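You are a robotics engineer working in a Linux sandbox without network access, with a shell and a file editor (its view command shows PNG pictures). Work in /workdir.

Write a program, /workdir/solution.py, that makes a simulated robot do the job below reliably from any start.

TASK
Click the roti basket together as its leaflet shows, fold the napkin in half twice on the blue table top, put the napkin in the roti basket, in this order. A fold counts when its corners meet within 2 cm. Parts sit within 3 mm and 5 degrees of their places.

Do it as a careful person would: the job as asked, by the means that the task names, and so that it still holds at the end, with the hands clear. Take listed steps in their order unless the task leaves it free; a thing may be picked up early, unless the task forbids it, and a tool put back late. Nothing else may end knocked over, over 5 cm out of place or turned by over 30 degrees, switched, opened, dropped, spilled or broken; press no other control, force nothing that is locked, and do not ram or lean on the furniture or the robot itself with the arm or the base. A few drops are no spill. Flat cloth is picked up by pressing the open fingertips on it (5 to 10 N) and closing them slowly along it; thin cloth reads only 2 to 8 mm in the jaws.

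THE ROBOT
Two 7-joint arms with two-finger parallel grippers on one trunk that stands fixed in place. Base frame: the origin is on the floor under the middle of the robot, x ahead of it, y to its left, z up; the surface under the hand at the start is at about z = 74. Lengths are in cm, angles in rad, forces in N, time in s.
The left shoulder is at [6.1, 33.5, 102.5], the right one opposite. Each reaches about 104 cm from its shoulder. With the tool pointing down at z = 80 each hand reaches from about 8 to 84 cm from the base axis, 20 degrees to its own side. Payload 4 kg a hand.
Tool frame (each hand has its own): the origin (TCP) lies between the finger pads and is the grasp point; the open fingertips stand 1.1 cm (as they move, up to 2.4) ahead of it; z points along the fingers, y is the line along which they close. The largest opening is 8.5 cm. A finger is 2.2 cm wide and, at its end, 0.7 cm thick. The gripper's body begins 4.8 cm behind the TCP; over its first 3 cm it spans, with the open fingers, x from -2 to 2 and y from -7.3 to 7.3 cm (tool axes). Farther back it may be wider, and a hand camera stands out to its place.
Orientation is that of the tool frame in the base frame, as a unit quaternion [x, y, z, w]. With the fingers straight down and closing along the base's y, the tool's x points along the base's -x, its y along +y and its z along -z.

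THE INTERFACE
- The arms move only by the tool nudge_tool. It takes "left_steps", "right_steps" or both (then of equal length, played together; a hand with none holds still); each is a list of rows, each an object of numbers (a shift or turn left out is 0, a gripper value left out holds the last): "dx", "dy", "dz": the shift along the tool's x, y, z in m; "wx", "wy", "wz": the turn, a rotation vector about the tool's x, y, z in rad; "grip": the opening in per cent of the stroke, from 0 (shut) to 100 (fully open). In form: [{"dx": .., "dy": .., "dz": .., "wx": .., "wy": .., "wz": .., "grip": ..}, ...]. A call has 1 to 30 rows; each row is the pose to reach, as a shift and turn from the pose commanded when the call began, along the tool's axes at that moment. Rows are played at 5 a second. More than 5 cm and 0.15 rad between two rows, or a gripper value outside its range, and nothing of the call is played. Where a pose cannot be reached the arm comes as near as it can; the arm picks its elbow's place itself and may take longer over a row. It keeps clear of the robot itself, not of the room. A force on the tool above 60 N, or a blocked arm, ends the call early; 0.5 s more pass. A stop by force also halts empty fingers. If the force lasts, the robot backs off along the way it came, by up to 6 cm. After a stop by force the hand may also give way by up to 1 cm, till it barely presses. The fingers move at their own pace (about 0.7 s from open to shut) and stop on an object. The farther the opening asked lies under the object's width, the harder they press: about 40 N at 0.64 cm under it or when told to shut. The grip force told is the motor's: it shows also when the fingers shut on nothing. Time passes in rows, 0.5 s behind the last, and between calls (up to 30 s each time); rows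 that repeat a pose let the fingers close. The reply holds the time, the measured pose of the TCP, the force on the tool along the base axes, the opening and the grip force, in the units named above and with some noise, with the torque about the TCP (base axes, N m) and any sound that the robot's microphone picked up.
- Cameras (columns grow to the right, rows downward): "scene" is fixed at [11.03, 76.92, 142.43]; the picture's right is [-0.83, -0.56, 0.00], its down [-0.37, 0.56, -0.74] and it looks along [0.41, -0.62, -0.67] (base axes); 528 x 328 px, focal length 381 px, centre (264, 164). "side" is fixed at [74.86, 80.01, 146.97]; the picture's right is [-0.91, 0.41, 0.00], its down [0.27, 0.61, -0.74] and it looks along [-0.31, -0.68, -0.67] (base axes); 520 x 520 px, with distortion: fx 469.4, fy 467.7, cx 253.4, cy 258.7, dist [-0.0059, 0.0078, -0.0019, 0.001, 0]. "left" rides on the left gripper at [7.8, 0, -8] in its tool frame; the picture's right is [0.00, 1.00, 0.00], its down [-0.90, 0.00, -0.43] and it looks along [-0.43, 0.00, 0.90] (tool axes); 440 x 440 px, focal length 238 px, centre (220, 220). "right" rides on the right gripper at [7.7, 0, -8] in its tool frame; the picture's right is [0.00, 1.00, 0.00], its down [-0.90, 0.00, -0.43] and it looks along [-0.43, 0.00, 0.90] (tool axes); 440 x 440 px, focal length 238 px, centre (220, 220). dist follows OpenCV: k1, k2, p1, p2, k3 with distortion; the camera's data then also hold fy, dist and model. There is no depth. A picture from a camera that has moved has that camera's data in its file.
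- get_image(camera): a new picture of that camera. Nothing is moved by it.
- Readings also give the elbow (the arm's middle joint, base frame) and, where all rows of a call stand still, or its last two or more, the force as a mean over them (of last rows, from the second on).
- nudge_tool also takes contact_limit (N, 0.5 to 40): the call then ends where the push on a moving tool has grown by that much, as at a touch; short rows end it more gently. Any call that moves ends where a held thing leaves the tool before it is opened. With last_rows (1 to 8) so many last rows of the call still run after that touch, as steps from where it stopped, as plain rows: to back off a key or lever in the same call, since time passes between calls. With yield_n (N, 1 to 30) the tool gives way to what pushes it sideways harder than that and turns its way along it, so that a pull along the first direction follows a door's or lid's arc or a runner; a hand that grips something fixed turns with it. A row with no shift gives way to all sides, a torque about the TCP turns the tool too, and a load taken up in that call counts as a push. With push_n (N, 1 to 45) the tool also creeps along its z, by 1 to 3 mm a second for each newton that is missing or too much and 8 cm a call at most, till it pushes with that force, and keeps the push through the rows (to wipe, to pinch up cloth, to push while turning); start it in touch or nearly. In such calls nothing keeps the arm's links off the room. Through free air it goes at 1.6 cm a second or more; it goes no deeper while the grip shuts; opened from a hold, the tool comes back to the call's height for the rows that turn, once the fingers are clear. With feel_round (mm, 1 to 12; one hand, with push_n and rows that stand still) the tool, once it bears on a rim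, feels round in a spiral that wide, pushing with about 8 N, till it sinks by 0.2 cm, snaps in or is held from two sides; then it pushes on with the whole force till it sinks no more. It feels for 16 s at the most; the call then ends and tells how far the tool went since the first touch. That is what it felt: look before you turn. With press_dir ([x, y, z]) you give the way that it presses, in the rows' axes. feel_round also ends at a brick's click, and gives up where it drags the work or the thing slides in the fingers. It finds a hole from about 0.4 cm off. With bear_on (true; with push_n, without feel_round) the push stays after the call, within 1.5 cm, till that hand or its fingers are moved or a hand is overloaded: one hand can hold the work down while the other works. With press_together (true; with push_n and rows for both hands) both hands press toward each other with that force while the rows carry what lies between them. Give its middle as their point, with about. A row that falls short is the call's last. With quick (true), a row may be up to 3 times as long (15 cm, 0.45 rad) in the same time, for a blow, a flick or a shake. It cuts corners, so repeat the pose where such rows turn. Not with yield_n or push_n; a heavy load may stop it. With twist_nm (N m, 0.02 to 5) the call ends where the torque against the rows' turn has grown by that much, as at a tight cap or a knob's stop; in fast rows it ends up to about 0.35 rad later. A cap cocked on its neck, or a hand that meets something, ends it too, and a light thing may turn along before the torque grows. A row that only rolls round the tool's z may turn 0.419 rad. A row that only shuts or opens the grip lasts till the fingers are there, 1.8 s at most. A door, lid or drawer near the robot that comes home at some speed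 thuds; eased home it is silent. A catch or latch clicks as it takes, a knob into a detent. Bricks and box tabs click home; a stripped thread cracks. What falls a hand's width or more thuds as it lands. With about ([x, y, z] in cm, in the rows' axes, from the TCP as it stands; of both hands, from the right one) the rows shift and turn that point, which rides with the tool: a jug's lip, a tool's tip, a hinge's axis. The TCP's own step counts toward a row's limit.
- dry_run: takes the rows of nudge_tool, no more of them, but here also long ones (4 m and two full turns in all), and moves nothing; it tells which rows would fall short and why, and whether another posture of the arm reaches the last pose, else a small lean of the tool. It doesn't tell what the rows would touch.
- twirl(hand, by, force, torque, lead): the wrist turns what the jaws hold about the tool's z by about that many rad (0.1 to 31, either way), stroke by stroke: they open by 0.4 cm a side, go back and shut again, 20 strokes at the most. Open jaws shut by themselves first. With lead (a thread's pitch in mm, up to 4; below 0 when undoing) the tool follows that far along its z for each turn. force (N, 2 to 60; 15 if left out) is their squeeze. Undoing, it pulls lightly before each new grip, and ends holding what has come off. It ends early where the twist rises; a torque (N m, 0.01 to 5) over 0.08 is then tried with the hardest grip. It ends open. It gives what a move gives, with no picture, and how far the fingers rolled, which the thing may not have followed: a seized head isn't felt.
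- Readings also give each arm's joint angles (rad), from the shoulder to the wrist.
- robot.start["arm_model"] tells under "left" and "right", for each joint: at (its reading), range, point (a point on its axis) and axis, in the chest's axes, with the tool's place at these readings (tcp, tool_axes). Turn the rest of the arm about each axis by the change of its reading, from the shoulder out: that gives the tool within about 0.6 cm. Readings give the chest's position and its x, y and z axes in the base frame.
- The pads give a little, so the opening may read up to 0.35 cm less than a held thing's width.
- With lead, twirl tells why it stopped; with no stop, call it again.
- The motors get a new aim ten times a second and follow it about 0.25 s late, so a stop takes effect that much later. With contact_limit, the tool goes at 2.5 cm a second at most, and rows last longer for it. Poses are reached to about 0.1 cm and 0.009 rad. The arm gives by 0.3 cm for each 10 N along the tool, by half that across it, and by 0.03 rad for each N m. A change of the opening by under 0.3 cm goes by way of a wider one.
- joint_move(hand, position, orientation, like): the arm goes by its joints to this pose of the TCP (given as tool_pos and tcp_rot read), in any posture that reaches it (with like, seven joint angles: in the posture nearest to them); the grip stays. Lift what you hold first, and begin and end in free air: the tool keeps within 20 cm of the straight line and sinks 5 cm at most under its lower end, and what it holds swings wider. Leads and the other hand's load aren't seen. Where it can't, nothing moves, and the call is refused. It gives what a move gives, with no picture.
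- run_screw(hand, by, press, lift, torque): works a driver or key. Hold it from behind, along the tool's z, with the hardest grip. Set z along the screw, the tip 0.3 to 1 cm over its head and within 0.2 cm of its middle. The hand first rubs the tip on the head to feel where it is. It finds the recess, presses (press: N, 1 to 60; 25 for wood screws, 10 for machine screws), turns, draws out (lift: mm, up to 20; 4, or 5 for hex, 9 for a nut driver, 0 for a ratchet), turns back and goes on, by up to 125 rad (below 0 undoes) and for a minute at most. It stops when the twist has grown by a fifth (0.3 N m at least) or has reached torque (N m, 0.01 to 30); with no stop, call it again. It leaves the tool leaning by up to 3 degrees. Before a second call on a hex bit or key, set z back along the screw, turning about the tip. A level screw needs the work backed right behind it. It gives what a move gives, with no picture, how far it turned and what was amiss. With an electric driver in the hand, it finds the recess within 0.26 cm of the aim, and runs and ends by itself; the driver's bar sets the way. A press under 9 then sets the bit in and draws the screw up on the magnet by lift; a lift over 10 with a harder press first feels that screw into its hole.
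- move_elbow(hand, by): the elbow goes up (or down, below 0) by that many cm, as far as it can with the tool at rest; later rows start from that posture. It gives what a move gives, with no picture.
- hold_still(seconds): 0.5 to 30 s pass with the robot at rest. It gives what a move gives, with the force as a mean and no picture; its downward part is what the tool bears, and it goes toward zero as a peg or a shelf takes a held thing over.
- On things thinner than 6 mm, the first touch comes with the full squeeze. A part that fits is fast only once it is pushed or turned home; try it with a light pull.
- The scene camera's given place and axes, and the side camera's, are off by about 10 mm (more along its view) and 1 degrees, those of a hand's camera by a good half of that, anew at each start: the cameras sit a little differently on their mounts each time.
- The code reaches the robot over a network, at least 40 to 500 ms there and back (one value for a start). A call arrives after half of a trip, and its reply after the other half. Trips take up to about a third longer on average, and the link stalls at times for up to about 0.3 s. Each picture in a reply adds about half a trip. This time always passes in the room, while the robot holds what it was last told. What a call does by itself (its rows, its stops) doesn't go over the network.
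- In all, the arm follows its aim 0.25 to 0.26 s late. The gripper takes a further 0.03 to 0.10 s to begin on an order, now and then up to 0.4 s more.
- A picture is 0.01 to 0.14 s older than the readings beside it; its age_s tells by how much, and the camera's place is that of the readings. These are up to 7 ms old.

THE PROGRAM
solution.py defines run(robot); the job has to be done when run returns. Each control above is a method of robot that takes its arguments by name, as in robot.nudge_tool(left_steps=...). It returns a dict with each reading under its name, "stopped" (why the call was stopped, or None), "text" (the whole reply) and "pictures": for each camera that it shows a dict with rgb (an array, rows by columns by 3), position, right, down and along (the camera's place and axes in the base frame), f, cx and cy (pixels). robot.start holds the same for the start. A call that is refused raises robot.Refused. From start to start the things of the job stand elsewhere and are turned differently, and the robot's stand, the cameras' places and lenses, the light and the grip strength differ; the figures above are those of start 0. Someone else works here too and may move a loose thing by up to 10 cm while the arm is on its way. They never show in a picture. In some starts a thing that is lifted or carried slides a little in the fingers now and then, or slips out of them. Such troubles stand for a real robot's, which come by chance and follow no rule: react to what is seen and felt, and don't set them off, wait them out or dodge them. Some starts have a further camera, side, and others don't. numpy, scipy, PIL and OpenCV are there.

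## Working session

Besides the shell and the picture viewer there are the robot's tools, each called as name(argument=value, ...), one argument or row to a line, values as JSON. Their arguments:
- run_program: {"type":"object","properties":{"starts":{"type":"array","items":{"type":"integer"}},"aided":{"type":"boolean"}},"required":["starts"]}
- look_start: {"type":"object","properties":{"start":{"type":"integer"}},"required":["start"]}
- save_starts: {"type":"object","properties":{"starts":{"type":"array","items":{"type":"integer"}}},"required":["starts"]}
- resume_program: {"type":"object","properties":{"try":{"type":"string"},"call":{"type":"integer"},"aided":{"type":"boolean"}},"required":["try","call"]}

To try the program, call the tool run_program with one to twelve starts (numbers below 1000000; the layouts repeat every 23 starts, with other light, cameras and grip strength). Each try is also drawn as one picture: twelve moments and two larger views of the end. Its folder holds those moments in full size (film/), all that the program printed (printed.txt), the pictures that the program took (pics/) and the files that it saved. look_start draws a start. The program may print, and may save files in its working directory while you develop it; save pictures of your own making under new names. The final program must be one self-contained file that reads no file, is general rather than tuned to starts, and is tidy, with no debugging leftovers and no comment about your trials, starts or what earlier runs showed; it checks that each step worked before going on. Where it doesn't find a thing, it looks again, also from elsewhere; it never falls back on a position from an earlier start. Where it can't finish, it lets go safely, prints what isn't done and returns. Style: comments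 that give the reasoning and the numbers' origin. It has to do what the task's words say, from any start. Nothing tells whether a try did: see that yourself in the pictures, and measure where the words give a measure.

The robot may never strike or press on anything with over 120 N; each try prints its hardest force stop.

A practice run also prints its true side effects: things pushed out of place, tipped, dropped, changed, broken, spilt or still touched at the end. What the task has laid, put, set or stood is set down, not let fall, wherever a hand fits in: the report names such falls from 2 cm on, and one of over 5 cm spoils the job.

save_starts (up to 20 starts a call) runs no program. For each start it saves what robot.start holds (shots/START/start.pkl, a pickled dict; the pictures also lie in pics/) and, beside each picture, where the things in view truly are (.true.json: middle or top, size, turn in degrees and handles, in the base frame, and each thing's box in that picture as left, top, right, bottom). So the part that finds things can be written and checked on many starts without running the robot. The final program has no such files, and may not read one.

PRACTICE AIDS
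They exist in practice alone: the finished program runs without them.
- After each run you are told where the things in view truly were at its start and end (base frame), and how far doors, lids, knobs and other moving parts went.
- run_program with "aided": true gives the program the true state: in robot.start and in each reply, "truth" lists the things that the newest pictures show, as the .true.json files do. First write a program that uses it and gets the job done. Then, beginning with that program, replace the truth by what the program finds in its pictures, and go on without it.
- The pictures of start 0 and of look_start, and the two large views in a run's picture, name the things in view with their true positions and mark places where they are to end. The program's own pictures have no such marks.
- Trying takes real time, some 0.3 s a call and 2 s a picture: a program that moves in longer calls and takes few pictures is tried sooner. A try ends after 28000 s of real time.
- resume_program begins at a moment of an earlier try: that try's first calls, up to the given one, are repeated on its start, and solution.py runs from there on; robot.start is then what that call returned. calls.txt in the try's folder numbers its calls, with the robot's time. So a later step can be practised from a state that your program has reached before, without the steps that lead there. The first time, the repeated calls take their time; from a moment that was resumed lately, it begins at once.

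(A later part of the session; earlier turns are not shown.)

```bash
cd /workdir && cat p1_motion.py p6_main.py m1.py dev2.py
```

```text
import itertools
from collections import namedtuple

import cv2
import numpy as np
from scipy.optimize import least_squares
from scipy.spatial.transform import Rotation

HANDS = ("left", "right")
UP = np.array([0.0, 0.0, 1.0])
TABLE = 74.0            # height of the table top, from the task sheet
TIP = 2.42              # nearly shut fingertips ahead of the TCP, by touch
STROKE = 8.53           # opening at grip 100
ROW_SHIFT = 4.5         # a row may shift 5 cm and turn 0.15 rad
ROW_TURN = 0.14
REACH = 72.0            # shoulder to wrist: 73.5 stretched, less a reserve
CAMERA = np.array([7.7, 0, -8])     # a hand's camera in the tool's frame,
SIGHT = np.array([-0.43, 0, 0.9])   # and the way it looks
CRUISE = 91.0           # the open fingers then clear the basket's handles


class Trouble(Exception):
    """A step did not work."""


class Mishap(Trouble):
    """A thing is not where it was thought to be; a new look may mend that."""


# ------------------------------------------------------------------ geometry

def unit(v):
    return np.asarray(v, float) / np.linalg.norm(v)


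def heading(degrees):
    a = np.radians(degrees)
    return np.array([np.cos(a), np.sin(a), 0.0])


def azimuth(v):
    return np.degrees(np.arctan2(v[1], v[0]))


def wrap(degrees, period=360.0):
    return (degrees + period / 2) % period - period / 2


def turn(axis, degrees):
    return Rotation.from_rotvec(unit(axis) * np.radians(degrees)).as_matrix()


def at_height(p, z):
    return np.array([p[0], p[1], z])


def down(side, lean=0.0, toward=None):
    """Tool axes with the fingers down and the camera on the azimuth `side`.

    The fingers then swing by `lean` degrees to the azimuth `toward`, which is
    the camera's side if left out."""
    x = heading(side)
    axes = np.column_stack([x, np.cross(-UP, x), -UP])
    way = x if toward is None else heading(toward)
    return turn(np.cross(way, UP), lean) @ axes


class Pose:
    """A place `p` and axes `R`; a @ b is b, given in a's frame."""

    def __init__(self, p, R):
        self.p, self.R = np.array(p, float), np.array(R, float)

    def __matmul__(self, other):
        return Pose(self.point(other.p), self.R @ other.R)

    def point(self, local):
        return self.p + np.asarray(local, float) @ self.R.T

    def local(self, point):
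        return (np.asarray(point, float) - self.p) @ self.R

    def inverse(self):
        return Pose(-self.p @ self.R, self.R.T)

    def shifted(self, by):
        return Pose(self.p + by, self.R)

    def backed(self, cm):
        return self.shifted(-cm * self.R[:, 2])

    @property
    def yaw(self):
        return azimuth(self.R[:, 0])


def flat(x, y, yaw, z=TABLE):
    return Pose([x, y, z], turn(UP, yaw))


def tip_ahead(opening):
    """The fingertips draw back as the fingers open (measured by touch)."""
    return np.interp(opening, [1.7, 3.0, 5.1, STROKE], [TIP, 2.35, 2.06, 1.08])


def tips_at(point, axes):
    return Pose(point, axes).backed(TIP)


def between(a, b, step=ROW_SHIFT, extra_turns=0, rows=1):
    """Poses on the straight way from a to b. The tool's z swings the short
    way; the roll about it can take whole turns more or less."""
    normal = np.cross(a.R[:, 2], b.R[:, 2])
    sine = np.linalg.norm(normal)
    swing = normal / max(sine, 1e-9) * np.arctan2(sine, a.R[:, 2] @ b.R[:, 2])
    swung = Rotation.from_rotvec(swing).as_matrix() @ a.R
    roll = Rotation.from_matrix(swung.T @ b.R).as_rotvec()[2]
    roll += 2 * np.pi * extra_turns
    count = max(rows, np.linalg.norm(b.p - a.p) / step,
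                np.hypot(np.linalg.norm(swing), roll) / ROW_TURN)
    count = int(np.ceil(count))
    return [Pose(a.p + (b.p - a.p) * f,
                 Rotation.from_rotvec(swing * f).as_matrix() @ a.R
                 @ Rotation.from_rotvec([0, 0, roll * f]).as_matrix())
            for f in np.arange(1, count + 1) / count]


# ---------------------------------------------------------------------- arms

class Arms:
    """Moves the hands to poses in the base frame."""

    def __init__(self, robot):
        self.robot = robot
        self.reply = robot.start
        self.snaps = 0      # how many times a part was heard to snap in
        self.aim = {hand: self.pose(hand) for hand in HANDS}
        self.shoulder, self.roll_sign = {}, {}
        for hand in HANDS:
            model = robot.start["arm_model"][hand]
            joint = np.array(model["point"])
            self.shoulder[hand] = joint[1] + robot.start["chest position"]
            self.upper_arm = np.linalg.norm(joint[3] - joint[1])
            self.forearm = np.linalg.norm(joint[5] - joint[3])
            self.hand_length = np.linalg.norm(model["tcp"] - joint[5])
            # The right arm counts its last joint the other way round.
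            self.roll_sign[hand] = np.sign(np.dot(model["axis"][6], -UP))

    def pose(self, hand):
        axes = Rotation.from_quat(self.reply[hand + "_tcp_rot"]).as_matrix()
        return Pose(self.reply[hand + "_tool_pos"], axes)

    def opening(self, hand):
        return self.reply[hand + "_opening"]

    def posture(self, hand, pose):
        """Shoulder-to-wrist distance, wrist bend and wrist roll (degrees) of
        the arm at this pose, with the elbow straight up."""
        wrist = pose.backed(self.hand_length).p
        span = np.linalg.norm(wrist - self.shoulder[hand])
        along = (wrist - self.shoulder[hand]) / span
        a, b = self.upper_arm, self.forearm
        d = np.clip(span, a - b + 0.1, a + b - 0.1)
        foot = (a * a - b * b + d * d) / (2 * d)
        rise = unit(UP - along * along[2]) * np.sqrt(a * a - foot * foot)
        fore = unit((d - foot) * along - rise) @ pose.R
        return span, np.degrees(np.arccos(fore[2])), -azimuth(fore)

    def strain(self, hand, pose):
        """Near 0 for an easy pose, over 1 for one at the arm's limits."""
        span, bend, roll = self.posture(hand, pose)
        # The elbow folds to 24 cm, the wrist bends 117 and rolls 175 degrees;
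        # past 150 the arm swings its elbow far out to spare the wrist.
        # A nearly straight wrist has to spin fast for a small move.
        return max((span - REACH + 6) / 6, (31 - span) / 5, (bend - 102) / 12,
                   (25 - bend) / 18, (abs(roll) - 110) / 45, 0.0)

    def unwind(self, hand, pose):
        """Goes by the joints to a pose in free air, ending elbow up."""
        span, bend, roll = self.posture(hand, pose)
        way = azimuth(pose.backed(self.hand_length).p - self.shoulder[hand])
        sign = self.roll_sign[hand]
        like = np.radians([-sign * way, 35, 0, 75, 0, bend, sign * roll])
        self.reply = self.robot.joint_move(
            hand=hand, position=pose.p.tolist(), like=like.tolist(),
            orientation=Rotation.from_matrix(pose.R).as_quat().tolist())
        self.aim[hand] = self.pose(hand)

    def route(self, hand, goals, step=ROW_SHIFT):
        """Poses through the goals, rolling the way that the wrist can go."""
        here = self.pose(hand)
        joint = self.reply[hand + "_joint angles"][6] * self.roll_sign[hand]
        roll = np.degrees(joint)
        roll += wrap(self.posture(hand, here)[2] - roll)
        poses = []
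        for goal in goals:
            for pose in between(here, goal):
                roll += wrap(self.posture(hand, pose)[2] - roll)
            # A little overwinding is better than a whole turn on a short way.
            turns = -round(roll / 360) if abs(roll) > 190 else 0
            poses += between(here, goal, step, turns)
            here, roll = goal, roll + 360 * turns
        return poses

    def nudge(self, **arguments):
        self.reply = self.robot.nudge_tool(**arguments)
        self.aim = {hand: self.pose(hand) for hand in HANDS}
        self.snaps += any("heard" in line and "snap" in line
                          for line in self.reply["text"].splitlines())

    def play(self, paths, grip=None, **options):
        """Runs the hands through lists of poses of equal length. Returns
        whether they got to the end."""
        count = len(next(iter(paths.values())))
        done = 0
        while done < count:
            # 21 rows turn less than half a turn, so no rotation vector flips.
            batch = min(21, count - done)
            starts = {hand: self.aim[hand] for hand in paths}
            lead = max(len(between(starts[h], paths[h][done])) for h in paths)
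            if lead > 1:
                batch = 1
            steps, ends = {}, {}
            for hand, start in starts.items():
                poses = between(start, paths[hand][done], rows=lead)
                poses = (poses + paths[hand][done + 1:done + batch])[:21]
                steps[hand + "_steps"] = [self.row(start, pose, grip)
                                          for pose in poses]
                ends[hand] = poses[-1]
            self.nudge(**steps, **options)
            if self.reply["stopped"] or "out of reach" in self.reply["text"]:
                return False
            # Rows count from the commanded pose, which each move misses anew
            # by about 0.05 cm. So the readings correct it only by a quarter.
            for hand, end in ends.items():
                told = self.pose(hand)
                if np.linalg.norm(told.p - end.p) < 0.25 and "push_n" not in options:
                    self.aim[hand] = between(end, told, rows=4)[0]
            done += batch if lead <= 21 else 0
        return True

    @staticmethod
    def row(start, pose, grip):
        step = start.inverse() @ pose
        numbers = [*step.p / 100, *Rotation.from_matrix(step.R).as_rotvec()]
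        row = dict(zip(("dx", "dy", "dz", "wx", "wy", "wz"), map(float, numbers)))
        if grip is not None:
            row["grip"] = float(min(100, 100 * grip / STROKE))
        return row

    def move(self, hand, *goals, step=ROW_SHIFT, **options):
        return self.play({hand: self.route(hand, goals, step)}, **options)

    def move_both(self, goals, step=ROW_SHIFT, **options):
        """Straight to the goals, all hands in the same time."""
        rows = max(len(between(self.pose(h), g, step)) for h, g in goals.items())
        return self.play({h: between(self.pose(h), g, step, rows=rows)
                          for h, g in goals.items()}, **options)

    def grip(self, hands, opening):
        row = {"grip": float(min(100, 100 * opening / STROKE))}
        aim = self.aim
        self.nudge(**{hand + "_steps": [row] for hand in hands})
        if not self.reply["stopped"]:
            self.aim = aim

    def go(self, hand, *goals, **options):
        """A move through free air, which has to succeed."""
        if not self.move(hand, *goals, **options):
            self.fail(hand)

    def fail(self, hand):
        why = self.reply["stopped"] or "the pose is out of reach"
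        if "left the tool" in why:
            raise Mishap("it slipped out of the fingers")
        raise Trouble(f"the {hand} hand did not get there: {why}")

    def travel(self, hand, goal, grip=None):
        """To a pose by way of the air above the things. The hand backs along
        its fingers, or rises and rights itself if that is easier on the arm."""
        def raised(pose):
            if pose.p[2] >= CRUISE:
                return pose
            return min(pose.backed((pose.p[2] - CRUISE) / pose.R[2, 2]),
                       Pose(at_height(pose.p, CRUISE), down(pose.yaw)),
                       key=lambda way: max(0.85, self.strain(hand, way)))

        there = self.move(hand, raised(self.pose(hand)), raised(goal), goal, grip=grip)
        if self.reply["stopped"]:
            self.fail(hand)
        # The arm may have drifted into a posture that doesn't reach the goal,
        # or flipped its shoulder over, whose first joint then soon runs out.
        if not there or self.reply[hand + "_joint angles"][1] < -0.4:
            self.go(hand, raised(self.pose(hand)))
            self.unwind(hand, raised(goal).backed(5))
            self.go(hand, goal, grip=grip)


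# ----------------------------------------------------------------------- job

def places(scene):
    """Where the middle of the napkin's first crease is to lie: near the table's
    edge and clear of the holder. And the basket's place: beside the flat
    napkin, in line with the way that the folded one is drawn."""
    napkin = scene.loose[NAPKIN][0]
    x = max(39, scene.near_edge + 6.5)
    y = min(8 - 0.8 * (x - 39), scene.loose[HOLDER][0].p[1] - 19)
    basket_y = min(y - 34, napkin.point(NAPKIN.box)[:, 1].min() - 13.5)
    return np.array([x, y, TABLE]), flat(x + 0.34 * (y - basket_y), basket_y, -7)


def withdraw(scene):
    """Sets down whatever the hands hold, and takes them clear."""
    arms = scene.arms
    for hand in HANDS:
        try:
            if 0.1 < arms.opening(hand) < 1.4:
                tool = arms.pose(hand)
                arms.move(hand, Pose(at_height(tool.p, TABLE + TIP), tool.R), step=0.4, contact_limit=2)
                arms.grip([hand], 2.5)
                arms.move(hand, arms.pose(hand).backed(5), step=1.5)
            if scene.right_end is not None:
                scene.park(hand)
        except (Trouble, arms.robot.Refused) as trouble:
            print(trouble)


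def run(robot):
    scene = Scene(Arms(robot))
    assembly, folding = Assembly(scene), Folding(scene)
    steps = [("finding the things", scene.first_look),
             ("the grids", lambda: assembly.install(GRIDS)),
             ("the trims", lambda: assembly.install(TRIMS)),
             ("setting the basket ready", lambda: assembly.move_basket(places(scene)[1])),
             ("the handles", lambda: assembly.install(HANDLES)),
             ("folding the napkin", lambda: folding.fold(places(scene)[0])),
             ("putting the napkin in the basket", folding.put_in)]
    try:
        while steps:
            steps[0][1]()
            steps.pop(0)
    except (Trouble, robot.Refused) as trouble:
        print(f"Stopped, as {trouble}. Not done: {', '.join(name for name, _ in steps)}.")
    withdraw(scene)
def final(scene):
    T={}
    for cam in('scene','left','right'):
        r=scene.arms.robot.get_image(camera=cam)
        for t in r.get('truth') or []:
            if 'centre' in t: T[t['name'],tuple(t['centre'])]=t
    B=[t for t in T.values() if t['name']=='roti basket']
    for part in(GRIDS,TRIMS,HANDLES):
        for t in T.values():
            if B and t['name']==NAME[part.shape.name]:
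                e=min(((tpose(B[0])@seat).inverse()@tpose(t) for seat in part.seats),key=lambda e:np.linalg.norm(e.p)); print('FINAL',part.shape.name,e.p,round(wrap(e.yaw,180)),t['tilt'])
def run(robot):
    start_log(); scene=Scene(Arms(robot)); A,F=Assembly(scene),Folding(scene)
    for st in (scene.first_look,lambda:A.install(GRIDS),lambda:A.install(TRIMS),lambda:A.move_basket(places(scene)[1]),lambda:A.install(HANDLES),lambda:(F.fold(places(scene)[0]),F.put_in())):
        try: st()
        except Exception as e:
            traceback.print_exc(file=sys.stdout); print('FAIL',e)
            try: withdraw(scene)
            except Exception: traceback.print_exc(file=sys.stdout)
    withdraw(scene); nap(F,'end'); final(scene); print('DONE',scene.arms.reply['t'])


# ---- dev hooks
import os,sys,pickle,traceback,time
np.set_printoptions(precision=2,suppress=True,linewidth=200)
class D: n=0; truth=[]; rec=None; out=sys.stdout; all={}
NAME={'basket':'roti basket','grid':'steam grid','trim':'rim trim','handle':'basket handle'}
def tpose(t):
    n=t['name']; x,y,z=t['centre']
    dy,dz={'steam grid':(90,-0.05),'rim trim':(0,0.65),'basket handle':(90,2.05),'roti basket':(0,-2.25)}[n]
    return flat(x,y,t['yaw']+dy,z+dz)
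def terr(shape,P):
    T=[t for t in D.truth if t['name']==NAME.get(shape.name) and 'centre' in t]
    if not T: return 'no truth'
    t=min(T,key=lambda t:np.linalg.norm(tpose(t).p-P.p)); e=tpose(t).inverse()@P
    return f"err {e.p} {wrap(e.yaw,180):.1f} tilt {np.degrees(np.arccos(min(1,P.R[2,2]))):.1f}/{t['tilt']}"
def nums(P): return np.r_[P.p,np.degrees(Rotation.from_matrix(P.R).as_rotvec())]
def pp(P): return None if P is None else (P.p,P.R)
def save(**k):
    D.rec.update(k); pickle.dump(D.rec,open(D.rec['file'],'wb'))
def hook(cls,name):
    def deco(f):
        old=getattr(cls,name); setattr(cls,name,lambda s,*a,**k:f(old,s,*a,**k))
    return deco
@hook(Scene,'look')
def _(old,s,hand,tag=None):
    r=s.arms.robot.get_image(camera=hand); p=r['pictures'][hand]; D.n+=1; D.truth=r.get('truth') or []
    f=sys._getframe(2); f=f.f_back if f.f_code.co_name.startswith('<') else f
    tag=f"{D.n:03d}_{tag or f.f_code.co_name}_{hand[0]}"; cv2.imwrite(tag+'.png',p['rgb'][...,::-1])
    D.rec=dict(file=tag+'.pkl',cam=hand,pic=p,truth=D.truth,mount=pp(s.mount[hand]),last={k:v for k,v in s.arms.reply.items() if k not in('pictures','truth')},
        loose={sh.name:[pp(x) for x in v] for sh,v in s.loose.items()},seated=[(sh.name,pp(x)) for sh,x in s.seated],bounds=(s.near_edge,s.right_end)); save()
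    for t in D.truth:
        if 'centre' in t and 'tilt' in t and t['name'].startswith(('roti basket l',)): D.all['leaf']=t
    return View(p,s.mount[hand],s.arms.pose(hand),s.arms.opening(hand))
@hook(Arms,'nudge')
def _(old,s,**k):
    old(s,**k); r=s.reply; notes=[l[:140] for l in r['text'].split('\n') if 'reach' in l or 'heard' in l]
    if r['stopped'] or notes:
        h=[h for h in HANDS if h+'_steps' in k][0]
        print('    !',h[0],r['t'],np.array(r[h+'_tool_pos']),'F',r[h+'_wrist_force'],(r['stopped'] or '').replace('the force on the tool changed','')[:90],notes)
_fit=fit
def fit(view,shape,pose,freedom,axes=None,reaches=(8,4,2)):
    P,sup=_fit(view,shape,pose,freedom,axes,reaches); who=sys._getframe(1).f_code.co_name
    if who in('refine','pick','confirm'):
        print(f"   {D.n:03d} {who} {shape.name} sup {sup:.2f} moved {np.linalg.norm(P.p-pose.p):.2f}",terr(shape,P)); save(**{'fit_'+shape.name:(pp(pose),pp(P),sup)})
    if who=='measure_held': D.sups.append(round(float(sup),2))
    return P,sup
@hook(Scene,'sightings')
def _(old,s,view,shape,middle,half):
    f=old(s,view,shape,middle,half)
    if half>12: print(f"   {D.n:03d} sight {shape.name}",[(round(float(a),2),p.p[:2].round(1).tolist(),round(float(p.yaw))) for a,p in f])
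    return f
@hook(Scene,'calibrate')
def _(old,s,hand): old(s,hand); print('mount',hand,nums(s.mount[hand]),s.arms.reply['t'])
@hook(Assembly,'choose')
def _(old,s,part,seats):
    pose,p=old(s,part,seats); z=(pose@p.take).R[:,2]
    print(f"== {part.shape.name:6s} {p.hand:5s} t {s.arms.reply['t']:.0f} cost {p.cost:5.2f} at {pose.p[:2].round(1)} {pose.yaw:4.0f} lean x{np.degrees(np.arcsin(z[0])):3.0f} y{np.degrees(np.arcsin(z[1])):3.0f} cam {(pose@p.take).yaw:4.0f}->{(p.goal@p.hold).yaw:4.0f} to {p.goal.p.round(1)} {p.goal.yaw:4.0f} {'' if p.seat else 'STOP'}"); return pose,p
@hook(Assembly,'pick')
def _(old,s,part,pose,plan):
    try: return old(s,part,pose,plan)
    finally: print('   grip',s.arms.opening(plan.hand),s.arms.reply[plan.hand+'_grasp_force'])
@hook(Assembly,'measure_held')
def _(old,s,view,part,guesses,margin):
    D.sups=[]; h=old(s,view,part,guesses,margin)
    print(f"   {D.n:03d} held",D.sups,'change',nums(guesses[-1].inverse()@h),terr(part.shape,view.camera@h)); save(held=(part.shape.name,pp(guesses[-1]),pp(h))); return h
def seat_err(s,hand,part,tool):
    s.scene.look(hand,'in'); B=[t for t in D.truth if t['name']=='roti basket' and 'centre' in t]; T=[t for t in D.truth if t['name']==NAME[part.shape.name]]
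    if B and T:
        t=min(T,key=lambda t:np.linalg.norm(tpose(t).p-tool.p)); e=min(((tpose(B[0])@seat).inverse()@tpose(t) for seat in part.seats),key=lambda e:np.linalg.norm(e.p)); return f"true {e.p} {wrap(e.yaw,180):.0f} tilt {t['tilt']}"
    return ''
@hook(Assembly,'seat')
def _(old,s,hand,part,tool,over,out,attempt):
    a=s.arms; ok=(globals().get('SEAT') or (lambda o,*x:o(*x)))(old,s,hand,part,tool,over,out,attempt); F=a.reply[hand+'_wrist_force']
    print(f"RES {part.shape.name} #{attempt} {'OK' if ok else 'NO'} short {a.pose(hand).p[2]-tool.p[2]:.2f} F {F}",seat_err(s,hand,part,tool)); return ok
def nap(s,tag,cam='scene'):
    r=s.arms.robot.get_image(camera=cam); D.n+=1; cv2.imwrite(f"{D.n:03d}_{tag}.png",r['pictures'][cam]['rgb'][...,::-1])
    t=[t for t in r.get('truth') or [] if t['name']=='napkin']
    if t:
        c=np.array(t[0]['own_corners']); print('NAP',tag,s.arms.reply['t'],c.tolist(),'top',t[0].get('top_z'),'d',np.array([np.linalg.norm(c[i]-c[j]) for i,j in((0,3),(1,2),(0,1),(2,3),(0,2),(1,3))]),'op',[s.arms.opening(h) for h in HANDS]); return c
@hook(Folding,'middle_line')
def _(old,s):
    l,r=old(s); c=np.array([t for t in D.truth if t['name']=='napkin'][0]['own_corners']) if D.truth else None
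    print('== napkin',l,r,'' if c is None else f"err {l-(c[0]+c[3])/2} {r-(c[1]+c[2])/2}"); return l,r
@hook(Folding,'pinch')
def _(old,s,tools,*a):
    try: old(s,tools,*a)
    finally: nap(s,'pinch')
@hook(Folding,'fold_once')
def _(old,s,*a): r=old(s,*a); nap(s,'fold1'); return r
@hook(Folding,'fold_again')
def _(old,s,*a): old(s,*a); nap(s,'fold2')
@hook(Folding,'carry')
def _(old,s,paths):
    try: old(s,paths)
    finally: nap(s,'carry')
def start_log():
    sys.stdout=open('log.txt','w',buffering=1); D.start=int(os.getcwd().split('start')[-1].split('_')[0])
```

```bash
cd /workdir && cat p3_scene.py && cat l3.py && cat nl.py && cat L
```

```text
# --------------------------------------------------------------------- scene

# How far a thing that stands on the table may be off its presumed pose.
STANDING = np.array([1, 1, 0.05, 0.12, 0.12, 5])

# Places to look from: hand, x from the table's near edge, y from the robot's
# middle, height, and the tool's heading and lean. A lean of 25 degrees points
# the camera straight down.
LOOKOUTS = [("right", 9, -28, 112, 0, 32), ("left", 9, 22, 112, 0, 32),
            ("right", -2, -36, 108, 0, 24), ("left", -2, 36, 108, 0, 24),
            ("right", 24, -38, 102, -10, 35), ("left", 18, 40, 102, 10, 32),
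            ("right", 18, -12, 104, 10, 32), ("right", 10, -46, 102, -20, 28)]


def aligned(pose, like):
    """Basket and parts look the same after half a turn."""
    return pose @ flat(0, 0, 180, 0) if pose.R[:, 0] @ like.R[:, 0] < 0 else pose


def distance(a, b):
    return np.linalg.norm((a.p - b.p)[:2])


def overlap(shape, pose, other_shape, other_pose, margin=0.0):
    """The area that two things share on the table, the first one widened."""
    def outline(shape, pose, margin):
        corners = shape.box[[0, 2, 6, 4]]
        return pose.point(corners + margin * np.sign(corners))[:, :2].astype(np.float32)

    return cv2.intersectConvexConvex(outline(shape, pose, margin),
                                     outline(other_shape, other_pose, 0))[0]


def gripper(opening):
    """Points on the fingers, and on the camera and the box opposite it."""
    backs, gap = np.arange(0, 11.0), opening / 2
    widths = np.interp(backs, (0, 3.7, 4.9, 8.6), (gap + 0.7, gap + 1.2, gap + 3.2, 6.6))
    sides = [spread((-1.2, 1.2), (-y, y), TIP - back) for back, y in zip(backs, widths)]
    housing = [spread((-5.9, 0, 5, 10.1), (-4.5, 0, 4.5), -back) for back in (7.5, 13)]
    return np.vstack(sides + housing)


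class Scene:
    """Where the things are, as last seen."""

    def __init__(self, arms):
        self.arms = arms
        self.mount = dict.fromkeys(HANDS, small_pose(np.zeros(6)))
        self.near_edge = self.right_end = None
        self.loose = {shape: [] for shape in
                      (BASKET, GRID, TRIM, HANDLE, HOLDER, NAPKIN, LEAFLET)}
        self.seated = []    # (shape, pose in the basket's frame)

    @property
    def basket(self):
        return self.loose[BASKET][0]

    def look(self, hand):
        picture = self.arms.robot.get_image(camera=hand)["pictures"][hand]
        return View(picture, self.mount[hand], self.arms.pose(hand), self.arms.opening(hand))

    def park(self, hand):
        """Clear of the other hand's work and of the room's wall, which is just
        past the table's right end. The wrist stays well ahead: with the upper
        arm upright, the shoulder can flip over."""
        rest = Pose([42, 54, 105], down(30))
        if hand == "right":
            rest = Pose([28, max(self.right_end + 17, -52), 107], down(0, -25))
        if np.linalg.norm(self.arms.pose(hand).p - rest.p) > 2:
            self.arms.travel(hand, rest, grip=STROKE)

    def clear_way_for(self, hand):
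        self.park(HANDS[1 - HANDS.index(hand)])

    def look_down(self, hand, point, height):
        """A view from straight above the point, which shows well over the fingers."""
        axes = down(0, 8)
        self.clear_way_for(hand)
        self.arms.travel(hand, Pose(point + height * UP - axes @ CAMERA, axes), STROKE)
        return self.look(hand)

    def sightings(self, view, shape, middle, half):
        """Poses of loose things of this shape in the view, with their scores."""
        found = []
        for score, pose in search(view, shape, middle, half, count=3) if shape.marks else ():
            support = 0.0
            if score >= shape.sure[0] and shape.bodies:
                pose, support = fit(view, shape, pose, STANDING)
            if (score >= shape.sure[0] and support >= shape.sure[1]
                    and self.on_table(view, shape, pose)):
                found.append((score + support, pose))
        return found

    def on_table(self, view, shape, pose):
        """What is in the basket or printed on the leaflet is no loose thing."""
        x, y, _ = pose.p
        front = 30 if shape is LEAFLET else 0   # the leaflet stands behind the work
        if not (front < x - self.near_edge < 68 and 0 < y - self.right_end < 125):
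            return False
        sight = pose.p + np.outer(np.linspace(0, 1, 40), view.camera.p - pose.p)
        skip = [s for s in self.loose if s is shape or s not in (BASKET, LEAFLET)]
        return self.clearance(sight, skip) > 0

    def survey(self, wanted):
        """Looks from one place after another till it has found as many things
        of each shape as `wanted` says."""
        found = {shape: [] for shape in wanted}
        for number, (hand, x, y, z, side, lean) in enumerate(LOOKOUTS):
            self.clear_way_for(hand)
            # Nearer than 44 cm the upper arm would lean back and could swing
            # into the wall; the hand then stays ahead and looks back.
            ahead = max(0, 44 - self.near_edge - x)
            place = [self.near_edge + x + ahead, max(y, self.right_end + 16), z]
            self.arms.travel(hand, Pose(place, down(side, lean - 1.2 * ahead)), STROKE)
            view = self.look(hand)
            middle = view.cast(view.centre - (0, 50), TABLE)
            for shape, count in wanted.items():
                found[shape] += self.sightings(view, shape, middle, 38)
                poses = []
                for _, pose in sorted(found[shape], key=lambda f: -f[0]):
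                    if all(overlap(shape, pose, shape, other, 0.5) < 3 for other in poses):
                        poses.append(pose)
                found[shape] = [f for f in found[shape] if f[1] in poses]
                like = (self.loose[shape] + poses)[:1]
                if poses:
                    self.loose[shape] = [aligned(pose, *like) for pose in poses[:count]]
            # A leaflet that the first looks miss is far from the work.
            missing = [shape.name for shape, count in wanted.items()
                       if len(found[shape]) < count and (shape is not LEAFLET or number < 1)]
            if not missing:
                return
        raise Trouble("not found: " + ", ".join(missing))

    def first_look(self):
        """Finds the table and the napkin, calibrates both hand cameras on the
        napkin, and then finds all other things."""
        for hand, y in zip(HANDS, (28, -28)):
            self.arms.unwind(hand, Pose([40, y, 112], down(0, 25)))
        self.near_edge, self.right_end = table_bounds([self.look(hand) for hand in HANDS])
        self.survey({NAPKIN: 1})
        for hand in HANDS:
            self.calibrate(hand)
        self.survey({LEAFLET: 1, BASKET: 1, NAPKIN: 1, HOLDER: 1, GRID: 2, TRIM: 2})
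        self.loose[HANDLE] = [self.loose[HOLDER][0] @ flat(0, y, 0, HANDLE.rest - HOLDER.rest)
                              for y in (-3.5, 3.5)]

    def calibrate(self, hand):
        arms, own = self.arms, 1 if hand == "left" else -1
        self.clear_way_for(hand)
        for shift in (0, -4):
            middle, views = self.loose[NAPKIN][0].p, []
            for side, lean, away in ((0, 15, 36), (-90, 25, 24), (-40, 0, 22),
                                     (20, -10, 22), (90, 0, 24)):
                axes = down(own * side, lean)
                back = axes @ (CAMERA + away * SIGHT)
                options = [Pose(middle - back + (shift - 3, own * y, 0), axes)
                           for y in range(4, 17, 3)]
                goal = min(options, key=lambda pose: max(arms.strain(hand, pose), 0.8))
                (arms.go if views else arms.travel)(hand, goal, grip=STROKE)
                views.append(self.look(hand))
            mount = fit_mount(views, middle)
            if mount:
                self.mount[hand] = mount
                return
            self.survey({NAPKIN: 1})
        raise Trouble(f"the {hand} hand's camera could not be calibrated")

    def confirm(self, view, shape, expected):
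        """Checks a thing that has just been measured; what is left to correct is
        the error of one short move of the arm."""
        pose, support = fit(view, shape, expected, [0.05, 0.05, 0.02, 0.05, 0.05, 0.25], reaches=(4, 2))
        if support < 0.6 * shape.sure[1]:
            raise Mishap(f"a {shape.name} is not where it was")
        return pose

    def refine(self, view, shape, expected, start=None):
        """Measures a loose thing where it is expected, and notes its pose."""
        start = start or expected
        pose, support = fit(view, shape, flat(*start.p[:2], start.yaw, TABLE + shape.rest), STANDING)
        # From near by a grid's holes are sharp, and one row off they fit half.
        if support < (0.55 if shape is GRID else shape.sure[1]):
            raise Mishap(f"a {shape.name} is not where it was")
        self.loose[shape] = [pose] + [p for p in self.loose[shape] if p is not expected]
        return pose

    def locate(self, view, shape, expected):
        """The same for a thing that somebody may have moved by up to 10 cm."""
        others = [pose for pose in self.loose[shape] if pose is not expected]
        found = [(score, pose) for score, pose in self.sightings(view, shape, expected.p, 11)
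                 if all(distance(pose, other) > 3 for other in others)]
        pose = max(found, key=lambda f: f[0], default=(0, expected))[1]
        return self.refine(view, shape, expected, aligned(pose, expected))

    def hide_seated(self, view):
        """Seated trims and handles cover edges of the basket."""
        for shape, seat in self.seated:
            if shape is not GRID:
                view.hide(shape.bodies, self.basket @ seat)
        return view

    def things(self):
        for shape, poses in self.loose.items():
            yield from ((shape, pose) for pose in poses)
        yield from ((shape, self.basket @ seat) for shape, seat in self.seated)

    def clearance(self, points, skip=()):
        """The least gap from the points to the room's wall and to the things,
        but for the shapes and poses in `skip`."""
        gap = points[:, 1].min() - self.right_end
        for shape, pose in self.things():
            if shape is NAPKIN or shape in skip or pose in skip:
                continue
            x, y, z = pose.local(points).T
            across = 0.81 * y + 0.59 * z if shape is LEAFLET else abs(y) - shape.half[1]
            gap = min(gap, np.max([abs(x) - shape.half[0], across, z - shape.top], 0).min())
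        return gap
def corners(s):
    r=s.arms.robot.get_image(camera='scene'); t=[t for t in r['truth'] if t['name']=='napkin'][0]; D.top=t.get('top_z'); return np.array(t['own_corners'])
G=lambda ws:[{'grip':100*w/STROKE} for w in ws]
def lab_pinch(F,c,v,rng):
    a=F.arms; left,right=(c[0]+c[3])/2,(c[1]+c[2])/2; left[2]=right[2]=74.1; W=4.7 if v==3 else 4.2; force=7
    off=rng.normal(0,0.1,2); left[0]+=off[0]; right[0]+=off[1]
    middle,yaw=(left+right)/2,azimuth(left-right); half=np.linalg.norm(left-right)/2-INSET; tools=both_ends(middle,yaw,half)
    if a.pose('left').p[2]>88:
        for h in HANDS[::-1]: a.travel(h,both_ends(middle+9*UP,yaw,half)[h],W)
    a.move_both({h:t.shifted(3*UP) for h,t in tools.items()},grip=W); a.move_both({h:t.shifted(0.8*UP) for h,t in tools.items()},1.5,grip=W)
    both=lambda rows,**k:a.nudge(left_steps=rows,right_steps=rows,**k)
    both([{}]*8,push_n=force)
    ws=np.linspace(W,0,int(W/0.34))
    if v==1: both(G([3.82,3.44,3.05,3.44,3.82,4.2]),push_n=force)
    if v==2:
        both(G(ws[1:6]),push_n=force); both([{'dz':-0.0035}]); both(G(ws[6:]))
    else: both(G(ws[1:]),push_n=force)
    both([{}]*2)
    c1=corners(F); d=(c1-c)@heading(yaw-90)*[1,1,-1,-1]
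    print(f"PIN v{v} L {d[0]:.1f} {d[3]:.1f} R {d[1]:.1f} {d[2]:.1f} op {a.opening('left')} {a.opening('right')} z {a.pose('left').p[2]} top {D.top} len0 {np.linalg.norm(c[0]-c[3]):.1f} {np.linalg.norm(c[1]-c[2]):.1f} off {off}")
    return middle,yaw,half,tools,d.max()>2.6
def undo(F,tools):
    a=F.arms; both=lambda rows,**k:a.nudge(left_steps=rows,right_steps=rows,**k)
    both([{}]*3,push_n=7); both(G(np.linspace(0.6,6.2,10)),push_n=7); a.move_both({h:t.shifted(3*UP) for h,t in tools.items()},1.5)
def run(robot):
    start_log(); scene=Scene(Arms(robot)); F=Folding(scene); a=scene.arms; rng=np.random.default_rng(D.start)
    for hand,y in zip(HANDS,(28,-28)): a.unwind(hand,Pose([44,y,105],down(0,15)))
    v=[0,2,4,5,7,8,11,12,14,15,16,19].index(D.start%23)%4
    for j in range(9):
        middle,yaw,half,tools,bad=lab_pinch(F,corners(F),v,rng)
        if bad: break
        if j<8: undo(F,tools)
    crease=np.array([middle[0]-14,middle[1],74]); crease[1]=max(crease[1],-4)
    def go(knots,steps):
        poses=[both_ends(k[:3],k[3],half-0.1) for k in polyline(knots,steps)]
        if not a.play({h:[p[h] for p in poses] for h in HANDS}): print('play fail')
    K=lambda s,z:(*at_height(crease-s*NEAR,middle[2]+z),90)
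    here=(*middle,yaw); hang=np.array(K(21,17)); risen=np.r_[(here+0.77*(hang-here))[:2],hang[2],90]
    go([here,risen,hang],(1.2,1.2,1.2,3)); c=corners(F); print('HANG',c[:,2],c[:,0]-hang[0],D.top)
    go([hang,K(0,0.6)],0.85); c=corners(F); print('LAY',(c[0]-c[3])[:2],(c[1]-c[2])[:2],c[:,0]-crease[0])
    a.grip(HANDS,2.1); a.move_both({h:a.pose(h).shifted(10*UP+3*NEAR) for h in HANDS})
import sys,re,ast,glob,numpy as np
np.set_printoptions(precision=1,suppress=True,linewidth=200)
run=sys.argv[1]; ss=sys.argv[2:] or sorted(int(f.split('start')[-1]) for f in glob.glob(f'runs/{run}_start*'))
for s in ss:
    print('#',s); seen=False
    for l in open(f'runs/{run}_start{s}/log.txt'):
        m=re.match(r'NAP (\w+) \S+ (\[\[.*?\]\]) top (\S+)',l)
        if m and (seen or m[1]=='fold2'):
            seen=True; c=np.array(ast.literal_eval(m[2]))[:,:2]; d=max(np.linalg.norm(a-b) for a in c for b in c)
            print(f' {m[1]:6s} A',c[0],'B',c[1]-c[0],'C',c[2]-c[0],'D',c[3]-c[0],f'max {d:.1f} top',m[3])
#!/bin/sh
r=$1; shift
for s in "$@"; do echo "#### $s"; sed 's/np.float64//g; s/stopped in row/S/; s/ \[\]$//' runs/${r}_start$s/log.txt | grep -v '^  File\|^    [a-z~^]\|^Trace' | cut -c1-${W:-170}; done
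```

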